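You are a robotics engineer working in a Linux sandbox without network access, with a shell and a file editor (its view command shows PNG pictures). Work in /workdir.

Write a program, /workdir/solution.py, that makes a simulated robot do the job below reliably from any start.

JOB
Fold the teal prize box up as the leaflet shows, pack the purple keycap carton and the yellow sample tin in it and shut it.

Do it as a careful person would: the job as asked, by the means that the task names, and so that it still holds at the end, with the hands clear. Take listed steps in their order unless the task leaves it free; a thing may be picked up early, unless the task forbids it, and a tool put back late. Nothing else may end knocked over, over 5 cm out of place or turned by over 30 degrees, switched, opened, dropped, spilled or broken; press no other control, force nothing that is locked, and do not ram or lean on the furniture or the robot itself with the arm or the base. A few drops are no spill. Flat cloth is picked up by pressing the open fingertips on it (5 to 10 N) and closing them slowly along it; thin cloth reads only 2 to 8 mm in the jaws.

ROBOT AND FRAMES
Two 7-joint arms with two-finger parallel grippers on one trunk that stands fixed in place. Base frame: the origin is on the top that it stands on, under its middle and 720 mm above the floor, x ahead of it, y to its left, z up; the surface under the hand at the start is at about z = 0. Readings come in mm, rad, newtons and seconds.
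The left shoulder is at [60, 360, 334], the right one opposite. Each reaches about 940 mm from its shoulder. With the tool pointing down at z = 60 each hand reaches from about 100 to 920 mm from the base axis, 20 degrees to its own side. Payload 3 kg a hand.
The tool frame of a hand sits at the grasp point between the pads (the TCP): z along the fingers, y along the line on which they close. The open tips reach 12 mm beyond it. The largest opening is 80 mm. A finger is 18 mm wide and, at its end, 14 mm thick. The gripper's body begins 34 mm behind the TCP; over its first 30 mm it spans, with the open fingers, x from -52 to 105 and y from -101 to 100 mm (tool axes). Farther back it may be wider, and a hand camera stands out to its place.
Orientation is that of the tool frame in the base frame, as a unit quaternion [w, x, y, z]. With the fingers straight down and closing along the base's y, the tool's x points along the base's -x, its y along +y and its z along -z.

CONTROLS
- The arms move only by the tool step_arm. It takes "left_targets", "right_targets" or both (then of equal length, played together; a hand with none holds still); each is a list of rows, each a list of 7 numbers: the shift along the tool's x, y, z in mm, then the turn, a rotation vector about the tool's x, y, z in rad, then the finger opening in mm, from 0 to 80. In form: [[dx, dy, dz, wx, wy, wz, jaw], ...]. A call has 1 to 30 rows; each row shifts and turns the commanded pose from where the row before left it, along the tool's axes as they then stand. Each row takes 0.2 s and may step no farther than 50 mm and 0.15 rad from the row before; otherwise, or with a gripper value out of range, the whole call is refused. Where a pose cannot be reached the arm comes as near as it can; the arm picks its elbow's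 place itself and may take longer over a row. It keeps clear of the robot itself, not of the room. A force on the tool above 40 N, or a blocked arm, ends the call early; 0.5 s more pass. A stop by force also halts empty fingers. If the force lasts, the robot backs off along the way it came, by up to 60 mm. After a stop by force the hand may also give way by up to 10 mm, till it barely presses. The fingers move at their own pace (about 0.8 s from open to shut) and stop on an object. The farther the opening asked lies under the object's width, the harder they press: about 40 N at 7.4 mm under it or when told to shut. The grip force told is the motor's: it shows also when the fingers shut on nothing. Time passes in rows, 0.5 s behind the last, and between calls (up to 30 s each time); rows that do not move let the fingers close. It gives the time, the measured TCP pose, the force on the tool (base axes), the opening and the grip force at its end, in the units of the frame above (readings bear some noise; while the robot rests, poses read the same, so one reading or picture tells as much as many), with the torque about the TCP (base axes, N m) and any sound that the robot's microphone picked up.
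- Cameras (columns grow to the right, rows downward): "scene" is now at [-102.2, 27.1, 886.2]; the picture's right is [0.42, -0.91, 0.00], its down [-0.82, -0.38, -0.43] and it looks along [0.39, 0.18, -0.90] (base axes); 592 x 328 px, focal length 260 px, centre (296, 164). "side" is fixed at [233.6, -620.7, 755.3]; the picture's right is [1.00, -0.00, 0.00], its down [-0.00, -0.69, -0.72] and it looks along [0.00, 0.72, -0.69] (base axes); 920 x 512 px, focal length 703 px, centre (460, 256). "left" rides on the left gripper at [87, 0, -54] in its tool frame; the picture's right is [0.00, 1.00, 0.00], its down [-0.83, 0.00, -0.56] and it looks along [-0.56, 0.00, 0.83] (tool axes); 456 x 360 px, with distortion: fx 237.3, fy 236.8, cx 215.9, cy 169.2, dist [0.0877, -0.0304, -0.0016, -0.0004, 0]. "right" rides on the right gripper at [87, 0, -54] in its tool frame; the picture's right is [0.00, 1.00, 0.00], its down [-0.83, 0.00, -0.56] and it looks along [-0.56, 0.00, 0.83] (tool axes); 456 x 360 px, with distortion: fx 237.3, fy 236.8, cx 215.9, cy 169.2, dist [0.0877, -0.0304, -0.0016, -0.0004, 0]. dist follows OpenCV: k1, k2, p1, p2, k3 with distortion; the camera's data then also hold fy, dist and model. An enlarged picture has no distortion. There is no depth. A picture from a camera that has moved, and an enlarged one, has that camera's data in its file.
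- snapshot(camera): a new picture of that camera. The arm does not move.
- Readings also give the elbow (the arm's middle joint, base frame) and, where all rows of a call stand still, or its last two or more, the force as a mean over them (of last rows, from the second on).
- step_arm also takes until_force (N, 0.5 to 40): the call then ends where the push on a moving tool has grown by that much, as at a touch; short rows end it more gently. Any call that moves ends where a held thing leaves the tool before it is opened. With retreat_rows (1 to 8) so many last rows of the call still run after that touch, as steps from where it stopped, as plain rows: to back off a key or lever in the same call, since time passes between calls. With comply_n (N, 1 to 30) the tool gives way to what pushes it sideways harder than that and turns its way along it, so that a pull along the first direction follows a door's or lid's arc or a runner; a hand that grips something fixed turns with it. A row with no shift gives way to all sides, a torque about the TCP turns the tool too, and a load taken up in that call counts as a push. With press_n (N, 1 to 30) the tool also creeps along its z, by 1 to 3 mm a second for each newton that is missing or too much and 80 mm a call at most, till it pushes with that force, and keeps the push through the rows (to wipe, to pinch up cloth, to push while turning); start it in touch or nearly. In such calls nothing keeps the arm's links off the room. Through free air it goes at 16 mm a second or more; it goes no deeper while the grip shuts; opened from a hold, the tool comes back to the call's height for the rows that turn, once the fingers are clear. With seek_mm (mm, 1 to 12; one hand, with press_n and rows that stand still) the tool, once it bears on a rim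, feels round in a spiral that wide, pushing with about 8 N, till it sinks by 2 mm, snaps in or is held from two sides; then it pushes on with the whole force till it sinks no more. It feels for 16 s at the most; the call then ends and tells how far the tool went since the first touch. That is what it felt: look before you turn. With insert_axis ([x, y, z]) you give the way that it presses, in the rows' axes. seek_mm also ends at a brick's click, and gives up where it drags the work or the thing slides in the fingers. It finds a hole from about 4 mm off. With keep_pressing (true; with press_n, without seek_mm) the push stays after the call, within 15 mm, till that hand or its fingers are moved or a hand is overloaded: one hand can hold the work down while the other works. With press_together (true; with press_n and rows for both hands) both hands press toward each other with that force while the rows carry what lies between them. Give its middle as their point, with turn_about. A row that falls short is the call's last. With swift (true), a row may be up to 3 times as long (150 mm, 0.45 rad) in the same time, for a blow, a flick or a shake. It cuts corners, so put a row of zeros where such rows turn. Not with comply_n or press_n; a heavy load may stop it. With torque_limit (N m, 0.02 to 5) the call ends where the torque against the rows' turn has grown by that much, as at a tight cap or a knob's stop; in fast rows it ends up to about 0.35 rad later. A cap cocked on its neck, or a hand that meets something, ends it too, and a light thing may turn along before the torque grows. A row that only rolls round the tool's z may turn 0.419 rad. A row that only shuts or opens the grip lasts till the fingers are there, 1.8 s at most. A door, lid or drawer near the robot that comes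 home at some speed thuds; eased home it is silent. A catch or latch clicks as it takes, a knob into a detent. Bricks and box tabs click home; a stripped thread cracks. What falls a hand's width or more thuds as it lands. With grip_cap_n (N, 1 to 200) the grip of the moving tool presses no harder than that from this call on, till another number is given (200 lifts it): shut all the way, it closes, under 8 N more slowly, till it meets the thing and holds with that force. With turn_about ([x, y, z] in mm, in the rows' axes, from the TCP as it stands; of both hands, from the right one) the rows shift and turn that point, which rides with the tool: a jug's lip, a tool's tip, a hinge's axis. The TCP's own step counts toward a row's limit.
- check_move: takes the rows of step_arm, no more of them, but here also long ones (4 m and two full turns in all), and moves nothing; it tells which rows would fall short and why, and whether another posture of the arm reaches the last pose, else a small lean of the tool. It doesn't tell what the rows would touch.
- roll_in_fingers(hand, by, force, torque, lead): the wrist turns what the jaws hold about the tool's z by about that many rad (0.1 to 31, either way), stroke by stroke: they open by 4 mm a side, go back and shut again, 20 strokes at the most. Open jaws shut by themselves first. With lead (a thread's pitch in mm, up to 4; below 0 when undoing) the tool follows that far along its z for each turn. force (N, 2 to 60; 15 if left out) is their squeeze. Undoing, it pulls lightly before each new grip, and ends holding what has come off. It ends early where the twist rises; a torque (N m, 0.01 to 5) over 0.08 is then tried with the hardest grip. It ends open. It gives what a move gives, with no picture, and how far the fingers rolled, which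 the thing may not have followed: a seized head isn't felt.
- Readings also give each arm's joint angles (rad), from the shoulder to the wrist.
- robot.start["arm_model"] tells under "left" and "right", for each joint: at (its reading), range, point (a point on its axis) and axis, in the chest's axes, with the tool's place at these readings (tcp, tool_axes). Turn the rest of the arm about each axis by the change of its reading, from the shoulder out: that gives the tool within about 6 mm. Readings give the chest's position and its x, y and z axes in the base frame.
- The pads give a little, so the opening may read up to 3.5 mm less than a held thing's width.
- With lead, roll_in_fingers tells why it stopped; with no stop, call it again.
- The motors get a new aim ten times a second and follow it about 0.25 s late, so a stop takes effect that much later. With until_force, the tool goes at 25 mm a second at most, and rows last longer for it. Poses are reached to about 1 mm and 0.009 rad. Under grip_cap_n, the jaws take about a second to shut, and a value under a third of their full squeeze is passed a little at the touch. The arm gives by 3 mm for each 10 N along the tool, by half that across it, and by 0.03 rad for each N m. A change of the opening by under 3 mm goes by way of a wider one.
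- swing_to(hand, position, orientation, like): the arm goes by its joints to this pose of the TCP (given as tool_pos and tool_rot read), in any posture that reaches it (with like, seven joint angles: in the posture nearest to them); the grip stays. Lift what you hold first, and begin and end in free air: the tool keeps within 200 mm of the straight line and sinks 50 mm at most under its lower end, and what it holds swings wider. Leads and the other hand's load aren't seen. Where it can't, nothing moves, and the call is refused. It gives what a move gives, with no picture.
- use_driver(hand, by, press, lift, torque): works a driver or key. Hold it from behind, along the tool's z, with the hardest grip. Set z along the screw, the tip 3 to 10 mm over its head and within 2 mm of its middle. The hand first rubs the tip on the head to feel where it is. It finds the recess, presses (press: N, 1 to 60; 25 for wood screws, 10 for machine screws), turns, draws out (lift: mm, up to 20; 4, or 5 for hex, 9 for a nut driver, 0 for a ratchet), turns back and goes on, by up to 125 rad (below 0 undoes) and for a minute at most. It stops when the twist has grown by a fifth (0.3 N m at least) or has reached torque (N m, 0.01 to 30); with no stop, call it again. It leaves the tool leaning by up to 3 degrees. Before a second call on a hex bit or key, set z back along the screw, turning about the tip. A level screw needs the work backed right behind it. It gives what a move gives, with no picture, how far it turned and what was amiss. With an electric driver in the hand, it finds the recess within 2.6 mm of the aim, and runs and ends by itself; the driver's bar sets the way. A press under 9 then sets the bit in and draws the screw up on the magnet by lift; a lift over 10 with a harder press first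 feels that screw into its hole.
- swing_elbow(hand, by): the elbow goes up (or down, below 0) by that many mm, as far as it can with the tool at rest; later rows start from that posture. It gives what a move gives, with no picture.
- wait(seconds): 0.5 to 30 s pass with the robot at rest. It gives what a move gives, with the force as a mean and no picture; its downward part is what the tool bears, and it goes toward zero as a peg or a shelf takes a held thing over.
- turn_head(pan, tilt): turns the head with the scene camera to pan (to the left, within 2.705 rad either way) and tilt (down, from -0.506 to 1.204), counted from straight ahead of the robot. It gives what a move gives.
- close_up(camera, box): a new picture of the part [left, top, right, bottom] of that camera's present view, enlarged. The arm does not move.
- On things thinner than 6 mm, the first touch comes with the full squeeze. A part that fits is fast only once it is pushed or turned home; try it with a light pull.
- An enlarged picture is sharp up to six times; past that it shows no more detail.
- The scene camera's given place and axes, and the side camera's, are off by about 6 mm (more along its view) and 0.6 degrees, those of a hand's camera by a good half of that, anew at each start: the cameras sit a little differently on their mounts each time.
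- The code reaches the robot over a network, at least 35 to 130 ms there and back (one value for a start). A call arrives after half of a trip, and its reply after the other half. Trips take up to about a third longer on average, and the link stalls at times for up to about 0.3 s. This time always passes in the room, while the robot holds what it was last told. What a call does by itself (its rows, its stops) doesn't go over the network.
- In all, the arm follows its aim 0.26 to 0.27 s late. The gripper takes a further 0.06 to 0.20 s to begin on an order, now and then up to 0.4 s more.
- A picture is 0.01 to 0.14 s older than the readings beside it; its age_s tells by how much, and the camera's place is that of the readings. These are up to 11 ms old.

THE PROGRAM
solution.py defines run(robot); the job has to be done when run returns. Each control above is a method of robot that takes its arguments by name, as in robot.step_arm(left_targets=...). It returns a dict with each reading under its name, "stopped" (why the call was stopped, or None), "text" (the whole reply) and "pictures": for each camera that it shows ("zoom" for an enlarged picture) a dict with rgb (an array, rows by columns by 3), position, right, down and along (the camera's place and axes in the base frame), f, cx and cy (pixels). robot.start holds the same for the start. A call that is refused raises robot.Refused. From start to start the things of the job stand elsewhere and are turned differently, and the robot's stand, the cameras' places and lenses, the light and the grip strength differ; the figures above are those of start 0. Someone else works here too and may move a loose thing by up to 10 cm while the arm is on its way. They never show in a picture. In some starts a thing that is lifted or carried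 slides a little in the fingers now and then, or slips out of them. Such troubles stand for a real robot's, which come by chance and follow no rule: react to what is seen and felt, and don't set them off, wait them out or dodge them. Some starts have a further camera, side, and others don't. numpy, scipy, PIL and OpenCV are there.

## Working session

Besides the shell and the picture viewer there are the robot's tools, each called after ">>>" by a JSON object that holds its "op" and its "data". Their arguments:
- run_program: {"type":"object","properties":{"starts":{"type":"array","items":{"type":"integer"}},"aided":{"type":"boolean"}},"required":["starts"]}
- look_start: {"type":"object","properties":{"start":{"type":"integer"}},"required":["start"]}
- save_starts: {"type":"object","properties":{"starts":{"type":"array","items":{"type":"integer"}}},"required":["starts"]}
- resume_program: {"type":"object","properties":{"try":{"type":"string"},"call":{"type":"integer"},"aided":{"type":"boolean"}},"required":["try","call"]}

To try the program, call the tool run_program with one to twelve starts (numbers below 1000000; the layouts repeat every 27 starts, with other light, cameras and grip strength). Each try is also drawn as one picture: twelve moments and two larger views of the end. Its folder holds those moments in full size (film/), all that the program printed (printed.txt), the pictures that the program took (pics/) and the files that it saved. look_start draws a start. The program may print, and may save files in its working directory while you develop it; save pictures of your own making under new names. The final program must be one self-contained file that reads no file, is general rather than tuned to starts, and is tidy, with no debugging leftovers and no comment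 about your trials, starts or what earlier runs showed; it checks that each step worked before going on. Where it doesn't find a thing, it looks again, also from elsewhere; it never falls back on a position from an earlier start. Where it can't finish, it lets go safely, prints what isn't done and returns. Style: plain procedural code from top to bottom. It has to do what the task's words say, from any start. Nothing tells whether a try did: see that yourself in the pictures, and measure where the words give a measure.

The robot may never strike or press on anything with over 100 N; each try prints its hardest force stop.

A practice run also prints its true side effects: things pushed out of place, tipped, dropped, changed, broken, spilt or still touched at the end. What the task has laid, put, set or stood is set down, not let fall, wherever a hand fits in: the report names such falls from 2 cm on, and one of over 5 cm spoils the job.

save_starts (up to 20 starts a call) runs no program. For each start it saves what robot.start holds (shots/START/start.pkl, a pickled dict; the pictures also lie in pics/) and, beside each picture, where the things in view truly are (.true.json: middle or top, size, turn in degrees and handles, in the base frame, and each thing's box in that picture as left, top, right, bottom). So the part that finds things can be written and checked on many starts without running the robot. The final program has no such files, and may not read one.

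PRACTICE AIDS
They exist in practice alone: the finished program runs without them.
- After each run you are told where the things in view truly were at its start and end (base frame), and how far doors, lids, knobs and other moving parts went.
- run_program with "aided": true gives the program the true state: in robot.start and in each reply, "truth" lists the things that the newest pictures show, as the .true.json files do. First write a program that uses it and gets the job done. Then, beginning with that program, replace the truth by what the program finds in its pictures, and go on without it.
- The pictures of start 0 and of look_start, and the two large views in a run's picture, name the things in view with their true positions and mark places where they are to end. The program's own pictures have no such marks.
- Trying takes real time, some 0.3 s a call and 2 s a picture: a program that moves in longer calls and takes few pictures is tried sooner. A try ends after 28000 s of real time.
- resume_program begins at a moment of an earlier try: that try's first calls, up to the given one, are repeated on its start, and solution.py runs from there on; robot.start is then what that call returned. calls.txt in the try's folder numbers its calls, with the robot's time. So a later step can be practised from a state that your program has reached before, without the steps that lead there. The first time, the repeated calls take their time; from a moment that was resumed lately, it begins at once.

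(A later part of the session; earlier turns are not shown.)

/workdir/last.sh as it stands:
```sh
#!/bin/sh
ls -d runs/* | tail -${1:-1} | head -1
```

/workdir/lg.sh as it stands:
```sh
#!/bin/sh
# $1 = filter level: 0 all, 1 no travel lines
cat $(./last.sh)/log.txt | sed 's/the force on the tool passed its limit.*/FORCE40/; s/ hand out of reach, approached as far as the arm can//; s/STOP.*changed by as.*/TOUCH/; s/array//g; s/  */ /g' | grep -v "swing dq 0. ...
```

>>> {"op": "resume_program", "data": {"try": "038_start23", "call": 402, "aided": true}}

```text
start 23: the program ran to its end; ended at 936 s after 51 calls; force stops 0; side effects: none; picture: runs/044_start23/film.png
truly, at the start (base frame, mm): teal prize box middle [121.0, 161.0, 2.0], turned -83.0 degrees; purple keycap carton middle [94.0, 625.0, 16.0], turned -34.0 degrees; teal prize box inside top [122.0, 161.0, 3.0], turned -83.0 degrees; yellow sample tin middle [162.0, 579.0, 16.0], turned -34.0 degrees; prizes board middle [121.0, 593.0, 4.0], turned -34.0 degrees; leaflet middle [648.0, 267.0, 133.0], turned -90.0 degrees; teal prize box right lid wing middle [336.0, 80.0, 2.0], turned to 0.0 degrees (shut 90.0, open 0.0); teal prize box lid flap middle [413.0, 195.0, 2.0], turned to -0.0 degrees (shut 90.0, open 0.0); orange t-shirt middle [358.0, 668.0, 28.0]; teal t-shirt middle [606.0, -289.0, 28.0]; teal prize box lid middle [321.0, 184.0, 2.0], turned to -0.0 degrees (shut 90.0, open 0.0); folded purple t-shirt middle [370.0, -281.0, 31.0], turned -89.0 degrees; teal prize box right back ear middle [236.0, 57.0, 2.0], turned to 0.0 degrees (shut 90.0, open 0.0); folded purple t-shirt middle [364.0, -276.0, 10.0], turned -91.0 degrees
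truly, at the end (base frame, mm): teal prize box middle [378.0, 40.0, 2.0], turned 61.0 degrees; purple keycap carton middle [94.0, 625.0, 16.0], turned -34.0 degrees; teal prize box inside top [376.0, 40.0, 3.0], turned 61.0 degrees; yellow sample tin middle [162.0, 579.0, 16.0], turned -34.0 degrees; orange t-shirt middle [358.0, 668.0, 28.0]
truly, parts that move: teal prize box right lid wing turns from 90 (shut) to 0 (open) degrees: 0 at the start, 0 to 0.2 on the way, 0.2 at the end; teal prize box lid flap turns from 90 (shut) to 0 (open) degrees: -0 at the start, -0 to -0 on the way, -0 at the end; teal prize box lid turns from 90 (shut) to 0 (open) degrees: -0 at the start, -0.2 to -0 on the way, -0.2 at the end; teal prize box right back ear turns from 90 (shut) to 0 (open) degrees: 0 at the start, 0 to 85.1 on the way, 85 at the end; teal prize box inner wall turns from 90 (shut) to 0 (open) degrees: 0.5 at the start, -0.5 to 109.2 on the way, 89.1 at the end; teal prize box wall top turns from 90 (shut) to 0 (open) degrees: -0.6 at the start, -0.6 to 97.5 on the way, 90.1 at the end; teal prize box front wall turns from 90 (shut) to 0 (open) degrees: 5.6 at the start, 5.6 to 90.7 on the way, 89.5 at the end; teal prize box left front ear turns from 90 (shut) to 0 (open) degrees: 83.8 at the start, 83.8 to 94.3 on the way, 89.6 at the end
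```

```bash
cd /workdir; ./lg.sh 0 200 | sed 's/ L=-*[01]//; s/ .BE=..//g' | sed -n '/PLAN/p;/> pinched/p;/> lifted/,/> done/p;/SEE/p'; grep -i -h "sound\|click" $(./last.sh)/full.txt
```

```text
 > SEE @[[379, 40, 2], 60, 0] 
 > SEE @[[379, 40, 2], 60, 0] 
PLAN fold_front 15 {'holder': ('left', ([0., 0., 0.]), ([ 0. , 0.9, -0.5]), ([ 0. , -0.5, -0.9])), 'worker': ('right', ([ -0., -206., -0.]), ([-1., 0., 0.]), ([ 0., 0., -1.]))} 17.0
 > pinched FW=6 IW=0 LFE=84 LS=90 RFE=84 RS=75 WT=-1 @[[378, 40, 2], 60, 0] 
 > lifted FW=6 IW=16 LFE=84 LS=90 RFE=84 RS=75 WT=44 @[[376, 41, 2], 61, 0] 
 t880 r [ -0.9 -231.9 37.6] e [-0.9 -0.8 0.6] F [ 0.4 0.6 -0.3] j 0.1 
 > rest FW=9 IW=3 LFE=84 LS=90 RFE=84 RS=75 WT=19 @[[376, 41, 2], 61, 0] 
 t882 r [ 60.9 -229.3 21.5] e [ 0.9 -2.2 2.3] F [ 0.9 -3.2 1.4] j 57.5 
 t887 r [ 60.2 -164.5 86.5] e [ 0.2 -0.2 -0.2] F [-1. -2.5 0. ] j 57.3 
 > 90 FW=32 IW=13 LFE=85 LS=90 RFE=84 RS=75 WT=43 @[[376, 41, 2], 61, 0] 
 t890 r [ 60.6 -93.4 103.3] e [ 0.6 -0.2 1.1] F [ 0.7 -2.7 0.5] j 57.7 
 > 132 FW=87 IW=8 LFE=89 LS=90 RFE=92 RS=75 WT=32 @[[376, 41, 2], 61, 0] 
 t892 r [ 61.3 -72.8 94.4] e [ 1.3 -2. 2.3] F [-0.1 -4. 1.5] j 57.1 
 > 156 FW=91 IW=13 LFE=91 LS=90 RFE=101 RS=77 WT=46 @[[376, 42, 2], 62, 0] 
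 t894 r [ 60.7 -61.9 74.2] e [ 0.7 -0.7 3.4] F [ 1.4 -3.1 4.8] j 57.3 
 > 180 FW=91 IW=15 LFE=94 LS=90 RFE=108 RS=84 WT=69 @[[376, 42, 2], 62, 0] 
 t896 r [ 60.9 -62.2 59.1] e [0.9 1.1 2.6] F [-0.8 -0.1 4. ] j 57.8 
 > 200 FW=90 IW=14 LFE=92 LS=90 RFE=99 RS=91 WT=92 @[[376, 42, 2], 62, 0] 
 t898 r [ 60.9 -68.4 48.5] e [0.9 1.3 3.1] F [0.2 2.6 5.1] j 58.6 
 > 220 FW=89 IW=31 LFE=90 LS=90 RFE=91 RS=90 WT=97 @[[376, 42, 2], 62, 0] 
 t900 r [ 61.1 -72.9 43.5] e [1.1 2.4 3.5] F [0.2 2.3 5. ] j 58.4 
 > 235 FW=89 IW=42 LFE=90 LS=90 RFE=90 RS=90 WT=98 @[[376, 42, 2], 62, 0] 
 t902 r [ 61.2 -76.6 26.4] e [1.2 1.5 2.2] F [0.9 1.1 3. ] j 58.4 
 > down FW=89 IW=61 LFE=90 LS=90 RFE=90 RS=90 WT=97 @[[376, 42, 2], 62, 0] 
 t903 r [ 60.3 -54.8 24.7] e [0.3 0.2 0.5] F [ 0.6 -0.2 1.3] j 44.8 
 t904 r [ 59.1 -63.5 24.8] e [-0.9 0.6 0.6] F [-1. 2.4 -0.7] j 26.4 
 > 26 FW=89 IW=62 LFE=90 LS=90 RFE=90 RS=90 WT=97 @[[377, 40, 2], 61, 0] 
 t906 r [ 59.7 -68.1 26.2] e [-0.3 -0. 2. ] F [-2. 0.9 3.3] j 17.1 
 > 0 FW=90 IW=92 LFE=90 LS=90 RFE=90 RS=88 WT=76 @[[378, 39, 2], 60, 0] 
 t907 r [ 60.4 -71. 26.7] e [ 0.4 -0.1 2.5] F [-0.3 0.1 1.7] j 10.5 
 > 4 FW=90 IW=109 LFE=90 LS=90 RFE=90 RS=88 WT=70 @[[377, 40, 2], 61, 0] 
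 t909 r [ 60.2 -72.1 26.5] e [0.2 1.7 2.4] F [-2.6 4.1 5.2] j 10.9 
 > 8 FW=90 IW=109 LFE=90 LS=90 RFE=90 RS=88 WT=71 @[[378, 40, 2], 61, 0] 
 t911 r [ 60. -72.4 26. ] e [ 0. -0.3 1.8] F [-1.4 2.4 3.8] j 9.6 ['heard: click, click']
 > 0 FW=90 IW=100 LFE=90 LS=90 RFE=90 RS=89 WT=80 @[[378, 40, 2], 61, 0] 
 t912 r [ 60. -71.9 25.8] e [ 0. -0.5 1.6] F [-0.4 -0.9 2.3] j 9.6 
 > -3 FW=90 IW=100 LFE=90 LS=90 RFE=90 RS=89 WT=80 @[[378, 40, 2], 61, 0] 
 t914 r [ 60.3 -71.8 24.4] e [0.3 0.3 0.2] F [-0.4 -0. -0.4] j 11.4 
 t916 r [ 61.3 -71.9 21.6] e [1.3 0.1 0. ] F [-10.1 4.1 23.4] j 11.3 
 > pressed FW=89 IW=89 LFE=90 LS=90 RFE=90 RS=89 WT=90 @[[378, 40, 1], 61, 0] 
 t919 r [ 61.4 -72. 22. ] e [1.4 0. 0.4] F [ 0.4 0.1 -0.4] j 30.1 
 > done FW=90 IW=89 LFE=90 LS=90 RFE=90 RS=89 WT=90 @[[378, 40, 2], 61, 0] 
 > SEE FW=90 IW=89 LFE=90 LS=90 RFE=90 RS=89 WT=90 @[[378, 40, 2], 61, 0] 
heard: click, click
```

```bash
cd /workdir && ls && wc -l src/*.py && cat mk.sh lg.sh
```

```text
__pycache__
arm.py
exp.py
feas.py
feas1.py
geo.py
k2.py
kin.py
last.sh
lg.sh
lib0.py
maps.py
mk.sh
mont.py
ov.py
pics
pr.py
pr2.py
prim.py
runs
shots
solution.py
src
start0
t.py
tmp
  131 src/a_kin.py
   69 src/b_box.py
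  113 src/c_move.py
  198 src/d_plan.py
   39 src/dbg.py
  189 src/e_steps.py
  243 src/f_do.py
   26 src/truth_room.py
   56 src/x_common.py
    9 src/x_exp.py
 1073 total
#!/bin/sh
cd /workdir/src; cat a_kin.py b_box.py c_move.py d_plan.py e_steps.py f_do.py dbg.py truth_room.py x_common.py x_exp.py > ../solution.py; python3 -m py_compile ../solution.py
#!/bin/sh
# $1 = filter level: 0 all, 1 no travel lines
cat $(./last.sh)/log.txt | sed 's/the force on the tool passed its limit.*/FORCE40/; s/ hand out of reach, approached as far as the arm can//; s/STOP.*changed by as.*/TOUCH/; s/array//g; s/  */ /g' | grep -v "swing dq 0.0" | if [ "$1" = 1 ]; then grep -Ev '^ t[0-9]+ . \[.*F \[ ?-?[01]\.[0-9]? +-?[01]\.[0-9]? +-?[01]\.[0-9]? ?\] j [0-9.]+ *(TOUCH)?$' ; else cat; fi | cut -c1-${2:-170}
```

```bash
cd /workdir && cat src/a_kin.py src/b_box.py src/c_move.py
```

```text
import re

import cv2
import numpy as np
from scipy import ndimage, sparse
from scipy.sparse import csgraph
from scipy.spatial.transform import Rotation

# Lengths are in mm. Folding angles and leans are in degrees, all other angles in radians.

UP = np.array([0., 0., 1.])
HANDS = ('left', 'right')
OTHER = {'left': 'right', 'right': 'left'}
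state = {'random': np.random.default_rng(0)}


class Trouble(Exception):
    """A step did not work."""


def turned(axis, degrees):
    return Rotation.from_rotvec(np.radians(degrees) * np.asarray(axis, float)).as_matrix()


def wrapped(angle):
    return (angle + np.pi) % (2 * np.pi) - np.pi


# ---------------------------------------------------------------- the arms

MIRROR = {'right': np.array([1., 1., 1.]), 'left': np.array([1., -1., 1.])}
SHOULDER = np.array([60., -360., 334.])
LOW = np.array([-2.862, -1.728, -2.862, 0.105, -2.862, -0.576, -3.648])
HIGH = np.array([2.862, 1.728, 2.862, 3.037, 2.862, 3.124, 2.077])
LINKS = np.array([[0, 0, 0], [0, 0, 0], [82.5, 0, 316], [-82.5, 0, 384], [0, 0, 0], [-88, 0, 107], [0, 0, 100.]])
BALLS = [np.array(link, float) for link in (
    [(0, -70, 0, 62), (0, -15, 0, 62)],
    [(0, 70, 0, 62), (0, 0, 105, 60), (0, 0, 170, 60)],
    [(0, 0, 230, 60), (40, 25, 280, 56), (82, 55, 316, 56)],
    [(0, -55, 0, 56), (-45, -20, 50, 58), (-82, 0, 105, 58)],
    [(0, 0, -220, 57), (0, 35, -165, 48), (0, 70, -110, 40), (0, 82, -58, 40), (0, 80, 0, 50), (0, 30, 0, 50)],
    [(0, -8, 0, 48), (-45, 0, 0, 48), (-86, 0, -36, 47), (-88, 0, 20, 47)],
    [(0, 0, -38, 48), (0, 0, 5, 46), (0, -72, 38, 35), (0, -28, 38, 35), (0, 28, 38, 35), (0, 72, 38, 35),
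     (86, 0, 40, 25), (55, 0, 12, 24), (-35, 0, 38, 23), (0, -20, 82, 20), (0, 20, 82, 20), (0, 0, 100, 14)])]
RADII = np.concatenate([link[:, 3] for link in BALLS])
FIRST_FREE, FIRST_WRIST, FIRST_HAND = 5, 15, 21
WIDE = RADII + 7 * (np.arange(len(RADII)) <= FIRST_HAND)
TIP = 12.2
PAD = np.array([8.6, 14.5])
BODY = np.array([[[-24, -101, -100], [24, 101, -34]], [[-52, -20, -80], [-24, 20, -44]],
                 [[75, -24, -90], [105, 24, -45]], [[24, -20, -110], [75, 20, -70]]], float)


def spin(R, angle, about_z):
    c, s = np.cos(angle)[..., None], np.sin(angle)[..., None]
    x, y, z = R[..., 0], R[..., 1], R[..., 2]
    axes = [c * x + s * y, c * y - s * x, z] if about_z else [c * x - s * z, y, c * z + s * x]
    return np.stack(np.broadcast_arrays(*axes), -1)


def chain(hand, q):
    """Tool position, tool axes, covering balls and Jacobian at joint angles q."""
    m = MIRROR[hand]
    R = np.broadcast_to(np.eye(3), q.shape[:-1] + (3, 3))
    p = np.broadcast_to(SHOULDER, q.shape[:-1] + (3,))
    pivots, axes, balls = [], [], []
    for i in range(7):
        pivots.append(p)
        axes.append(R[..., 1 if i % 2 else 2])
        R = spin(R, q[..., i], i % 2 == 0)
        balls.append(p[..., None, :] + BALLS[i][:, :3] @ R.swapaxes(-1, -2))
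        p = p + R @ LINKS[i]
    axes = np.stack(axes, -2) * m
    lever = (p[..., None, :] - np.stack(pivots, -2)) * m / 1000
    jacobian = np.concatenate([np.cross(axes, lever), axes], -1).swapaxes(-1, -2) * m[1]
    return p * m, R * m * m[:, None], np.concatenate(balls, -2) * m, jacobian


def posture(hand, p, R, twist):
    """Joint angles for a tool pose; twist swings the forearm out of the plane through the shoulder."""
    m = MIRROR[hand]
    R = R * m * m[:, None]
    d = p * m - 207 * R[..., 2] - SHOULDER
    q7 = np.arctan2((d * R[..., 1]).sum(-1), -(d * R[..., 0]).sum(-1)) + twist
    q7 = wrapped(q7 + np.pi / 4) - np.pi / 4
    R6 = spin(R, -q7, True)
    w = np.einsum('...i,...ij->...j', d + 88 * R6[..., 0], R6)
    bend = ((w * w).sum(-1) - 326.59 ** 2 - 392.76 ** 2) / (2 * 326.59 * 392.76)
    q4 = 0.467 + np.arccos(np.clip(bend, -1, 1))
    wx = 82.5 * np.cos(q4) - 316 * np.sin(q4) - 82.5
    wz = 82.5 * np.sin(q4) + 316 * np.cos(q4) + 384
    q5 = np.arcsin(np.clip(-w[..., 1] / wx, -1, 1))
    q6 = (np.arctan2(np.cos(q5) * wx, wz) - np.arctan2(w[..., 0], w[..., 2]) + 2) % (2 * np.pi) - 2
    R3 = spin(spin(spin(R6, -q6, False), -q5, True), -q4, False)
    both = [np.stack([np.arctan2(s * R3[..., 1, 2], s * R3[..., 0, 2]), s * np.arccos(np.clip(R3[..., 2, 2], -1, 1)),
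                      np.arctan2(s * R3[..., 2, 1], -s * R3[..., 2, 0]), q4, q5, q6, q7], -1) for s in (1, -1)]
    wound = [np.abs(q[..., [0, 2]]).max(-1) for q in both]
    q = np.where((wound[0] <= wound[1])[..., None], *both)
    return np.where(((np.abs(bend) < 0.97) & (np.abs(q5) < 1.4))[..., None], q, 9.)


def slack(q):
    """How far the joints are from their ends, as a rough distance at the tool."""
    return 250 * np.minimum(q - LOW, HIGH - q).min(-1)


def follow(hand, q, p, R):
    """Joint angles that the arm takes when it steps from q to a nearby tool pose."""
    for _ in range(3):
        p0, R0, _, jacobian = chain(hand, q)
        E = R @ R0.swapaxes(-1, -2)
        turn = np.stack([E[..., 2, 1] - E[..., 1, 2], E[..., 0, 2] - E[..., 2, 0], E[..., 1, 0] - E[..., 0, 1]], -1) / 2
        error = np.concatenate([(p - p0) / 1000, turn], -1)[..., None]
        back = jacobian.swapaxes(-1, -2)
        q = q + (back @ np.linalg.solve(jacobian @ back + 1e-4 * np.eye(6), error))[..., 0]
    return q


def tool(camera_side, lean=(0, 0, 0)):
    """Fingers down, camera toward camera_side, wrist leaning toward lean by its length in degrees."""
    x = np.asarray(camera_side, float)
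    return turned(np.cross(UP, lean), 1) @ np.column_stack([x, np.cross(-UP, x), -UP])


def tip_at(point, R, jaw=0., toward=None):
    """Tool position that puts the fingertips' lowest part at point, with their middle or their leading edge."""
    corners = np.array([[x * PAD[0], y * (PAD[1] + jaw / 2), TIP] for x in (-1, 1) for y in (-1, 1)]) @ R.T
    offset = np.append(corners.mean(0)[:2], corners[:, 2].min())
    if toward is not None:
        offset = offset + toward * ((corners - offset) @ toward).max()
    return point - offset


# ---------------------------------------------------------------- the box
# Box axes: u across, v toward the lid, from the middle of the floor. A pose is x, y and the direction of u.

def whole(half):
    return half + [(-u, v) for u, v in half[::-1]]


def panel(parent, outward, crease, outline):
    outline = np.array([(u, v, 0.) for u, v in outline])
    outward = np.array([*outward, 0.])
    rim = [np.linspace(a, b, int(np.linalg.norm(b - a) / 14) + 2)[:-1] for a, b in zip(outline, np.roll(outline, -1, 0))]
    along = np.cross(outward, UP)
    middle = ((outline @ along).max() + (outline @ along).min()) / 2
    return {'parent': parent, 'out': outward, 'axis': along, 'hinge': outward * crease + along * middle + 1.5 * UP,
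            'reach': (outline @ outward).max() - crease, 'outline': outline + 1.5 * UP,
            'rim': np.concatenate(rim) + 1.5 * UP}


PANELS = {
    'floor': panel(None, (0, 1), 0, whole([(89.5, -76.5), (89.5, 76.5)])),
    'front wall': panel('floor', (0, -1), 76.5, whole([(89, -129.5), (89, -76.5)])),
    'wall top': panel('front wall', (0, -1), 129.5, whole([(86, -136.3), (86, -129.5)])),
    'inner wall': panel('wall top', (0, -1), 136.3, whole([(83, -185), (86, -136.3)])),
    'back wall': panel('floor', (0, 1), 76.5, whole([(89, 76.5), (89, 129.6)])),
    'lid': panel('back wall', (0, 1), 129.6, whole([(85, 129.6), (85, 272.7)])),
    'lid flap': panel('lid', (0, 1), 272.7, whole([(80, 272.7), (68, 316)]))}
for sign, word in ((1, 'right'), (-1, 'left')):
    PANELS[word + ' side'] = panel('floor', (sign, 0), 89.5, [
        (sign * u, v) for u, v in ((89.5, -73), (142.5, -73), (142.5, 73), (89.5, 73))])
    PANELS[word + ' lid wing'] = panel('lid', (sign, 0), 85, [
        (sign * u, v) for u, v in ((85, 135), (100, 143), (117, 161), (128.5, 185), (128.5, 247), (85, 264))])
    for end, place in ((-1, ' front ear'), (1, ' back ear')):
        PANELS[word + place] = panel(word + ' side', (0, end), 73, [
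            (sign * u, end * v) for u, v in ((92, 73), (139.5, 73), (139.5, 112), (130, 131.5), (92, 131.5))])


def panel_frames(bends):
    """For each panel, the turn and shift that take it from the flat sheet to its place under these folding angles."""
    frames = {'floor': (np.eye(3), np.zeros(3))}
    for name, part in PANELS.items():
        if part['parent']:
            R, t = frames[part['parent']]
            F = turned(part['axis'], bends.get(name, 0.))
            frames[name] = R @ F, t + R @ (part['hinge'] - F @ part['hinge'])
    return frames


def rim_points(bends, without=()):
    return np.concatenate([PANELS[name]['rim'] @ R.T + t for name, (R, t) in panel_frames(bends).items()
                           if name not in without])


def pose_axes(pose):
    pose = np.asarray(pose)
    return spin(np.broadcast_to(np.eye(3), pose.shape[:-1] + (3, 3)), pose[..., 2], True)


def placed(pose, points):
    """Points in box axes, put into the base frame for one pose or for many."""
    pose = np.asarray(pose)
    moved = np.reshape(points, (-1, 3)) @ pose_axes(pose).swapaxes(-1, -2) + (pose * [1, 1, 0])[..., None, :]
    return moved.reshape(pose.shape[:-1] + np.shape(points))


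def on_box(p, R):
    """A tool pose in box axes, put into the base frame."""
    return placed(state['pose'], p), pose_axes(state['pose']) @ R


# ---------------------------------------------------------------- moving

def note(reply):
    state['reply'] = reply
    return reply


def reading(hand, name):
    return np.array(state['reply'][hand + '_' + name], float)


def tool_pose(hand):
    return reading(hand, 'tool_pos'), Rotation.from_quat(np.roll(reading(hand, 'tool_rot'), -1)).as_matrix()


def aim(hand):
    return state['aim'][hand]


def stepped(poses, step, turn):
    """Fill in a list of tool poses so that no step is longer than given."""
    path = [poses[0]]
    for (p0, R0), (p1, R1) in zip(poses, poses[1:]):
        twist = Rotation.from_matrix(R0.T @ R1).as_rotvec()
        count = int(max(np.linalg.norm(p1 - p0) / step, np.linalg.norm(twist) / turn) + 0.999) or 1
        path += [(p0 + (p1 - p0) * k, R0 @ Rotation.from_rotvec(twist * k).as_matrix())
                 for k in np.arange(1, count + 1) / count]
    return path


def move(hand, way, jaw=None, step=40., turn=0.13, **manner):
    """Move through positions or poses (position, axes). Returns True if a touch ended the move; fails on other stops."""
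    poses = [aim(hand)]
    for goal in way:
        poses.append(goal if isinstance(goal, tuple) else (goal, poses[-1][1]))
    path = stepped(poses, step, turn)
    if jaw is not None:
        state['jaw'][hand] = float(jaw)
    while len(path) > 1:
        part = path[:31]
        rows = [[*(R0.T @ (p1 - p0)).tolist(), *Rotation.from_matrix(R0.T @ R1).as_rotvec().tolist(), state['jaw'][hand]]
                for (p0, R0), (p1, R1) in zip(part, part[1:])]
        reply = note(state['robot'].step_arm(**{hand + '_targets': rows}, **manner))
        why = str(reply['stopped'] or '')
        row = int((re.findall(r'row (\d+)', why) or [len(rows)])[0])
        seen = state['aim'][hand] = tool_pose(hand)
        if 'left the tool' in why:
            path = stepped([seen] + (path[row + 1:] or path[-1:]), step, turn)
        elif 'until_force' in manner and 'line' in why:
            (p0, R), (p1, _) = part[row - 1:row + 1]
            line = (p1 - p0) / max(np.linalg.norm(p1 - p0), 1e-6)
            state['aim'][hand] = p0 + line * ((seen[0] - p0) @ line), R
            trace_move(hand, aim(hand)[0], reply)  #D
            return True
        elif why or 'out of reach' in reply['text']:
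            trace_move(hand, seen[0], reply)  #D
            raise Trouble('the %s hand was stopped or fell short' % hand)
        else:
            p, R = part[-1]
            state['aim'][hand] = np.append(p[:2], seen[0][2]) if 'press_n' in manner else p, R
            path = path[30:]
        trace_move(hand, aim(hand)[0], reply)  #D
    return False


def stay(hand, rows, **manner):
    move(hand, [aim(hand)[0]] * rows, **manner)


def settle(hand):
    """In free air the hand is where it was told to be; take that up again if the count has drifted."""
    p, R = tool_pose(hand)
    if np.linalg.norm(p - aim(hand)[0]) > 1.6:
        state['aim'][hand] = p, aim(hand)[1]


def lower(hand, p, R, jaw=None):
    """Come down onto a pose from above, slowing down toward the end."""
    move(hand, [(p + 32 * UP, R), p + 20 * UP], jaw)
    settle(hand)
    move(hand, [p + 10 * UP, p + 3 * UP, p])


def rise(hand, height=None):
    """Lift the hand straight up. The first step is long enough to take any pressure off at once."""
    p = aim(hand)[0]
    top = np.append(p[:2], max(HOVER if height is None else height, p[2] + 30))
    move(hand, [p + 25 * UP, top])
    settle(hand)
    if aim(hand)[0][2] < top[2] - 4:
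        move(hand, [top])


def swing(hand, q):
    """Go to a posture by the joints. Returns False if the robot refuses."""
    robot = state['robot']
    p, R = chain(hand, q)[:2]
    try:
        reply = note(robot.swing_to(hand=hand, position=p.tolist(), like=q.tolist(),
                                    orientation=np.roll(Rotation.from_matrix(R).as_quat(), 1).tolist()))
    except robot.Refused as why:  #D
        log('  REFUSED swing', hand, q.round(2).tolist(), joints(OTHER[hand]).tolist(), why)  #D
        return False  #D
    except robot.Refused:
        return False
    state['aim'][hand] = p, R
    trace_swing(hand, q, reply)  #D
    if reply['stopped'] or np.linalg.norm(tool_pose(hand)[0] - p) > 6:
        state['aim'][hand] = tool_pose(hand)
        raise Trouble('the %s arm did not get to its place' % hand)
    return True
```

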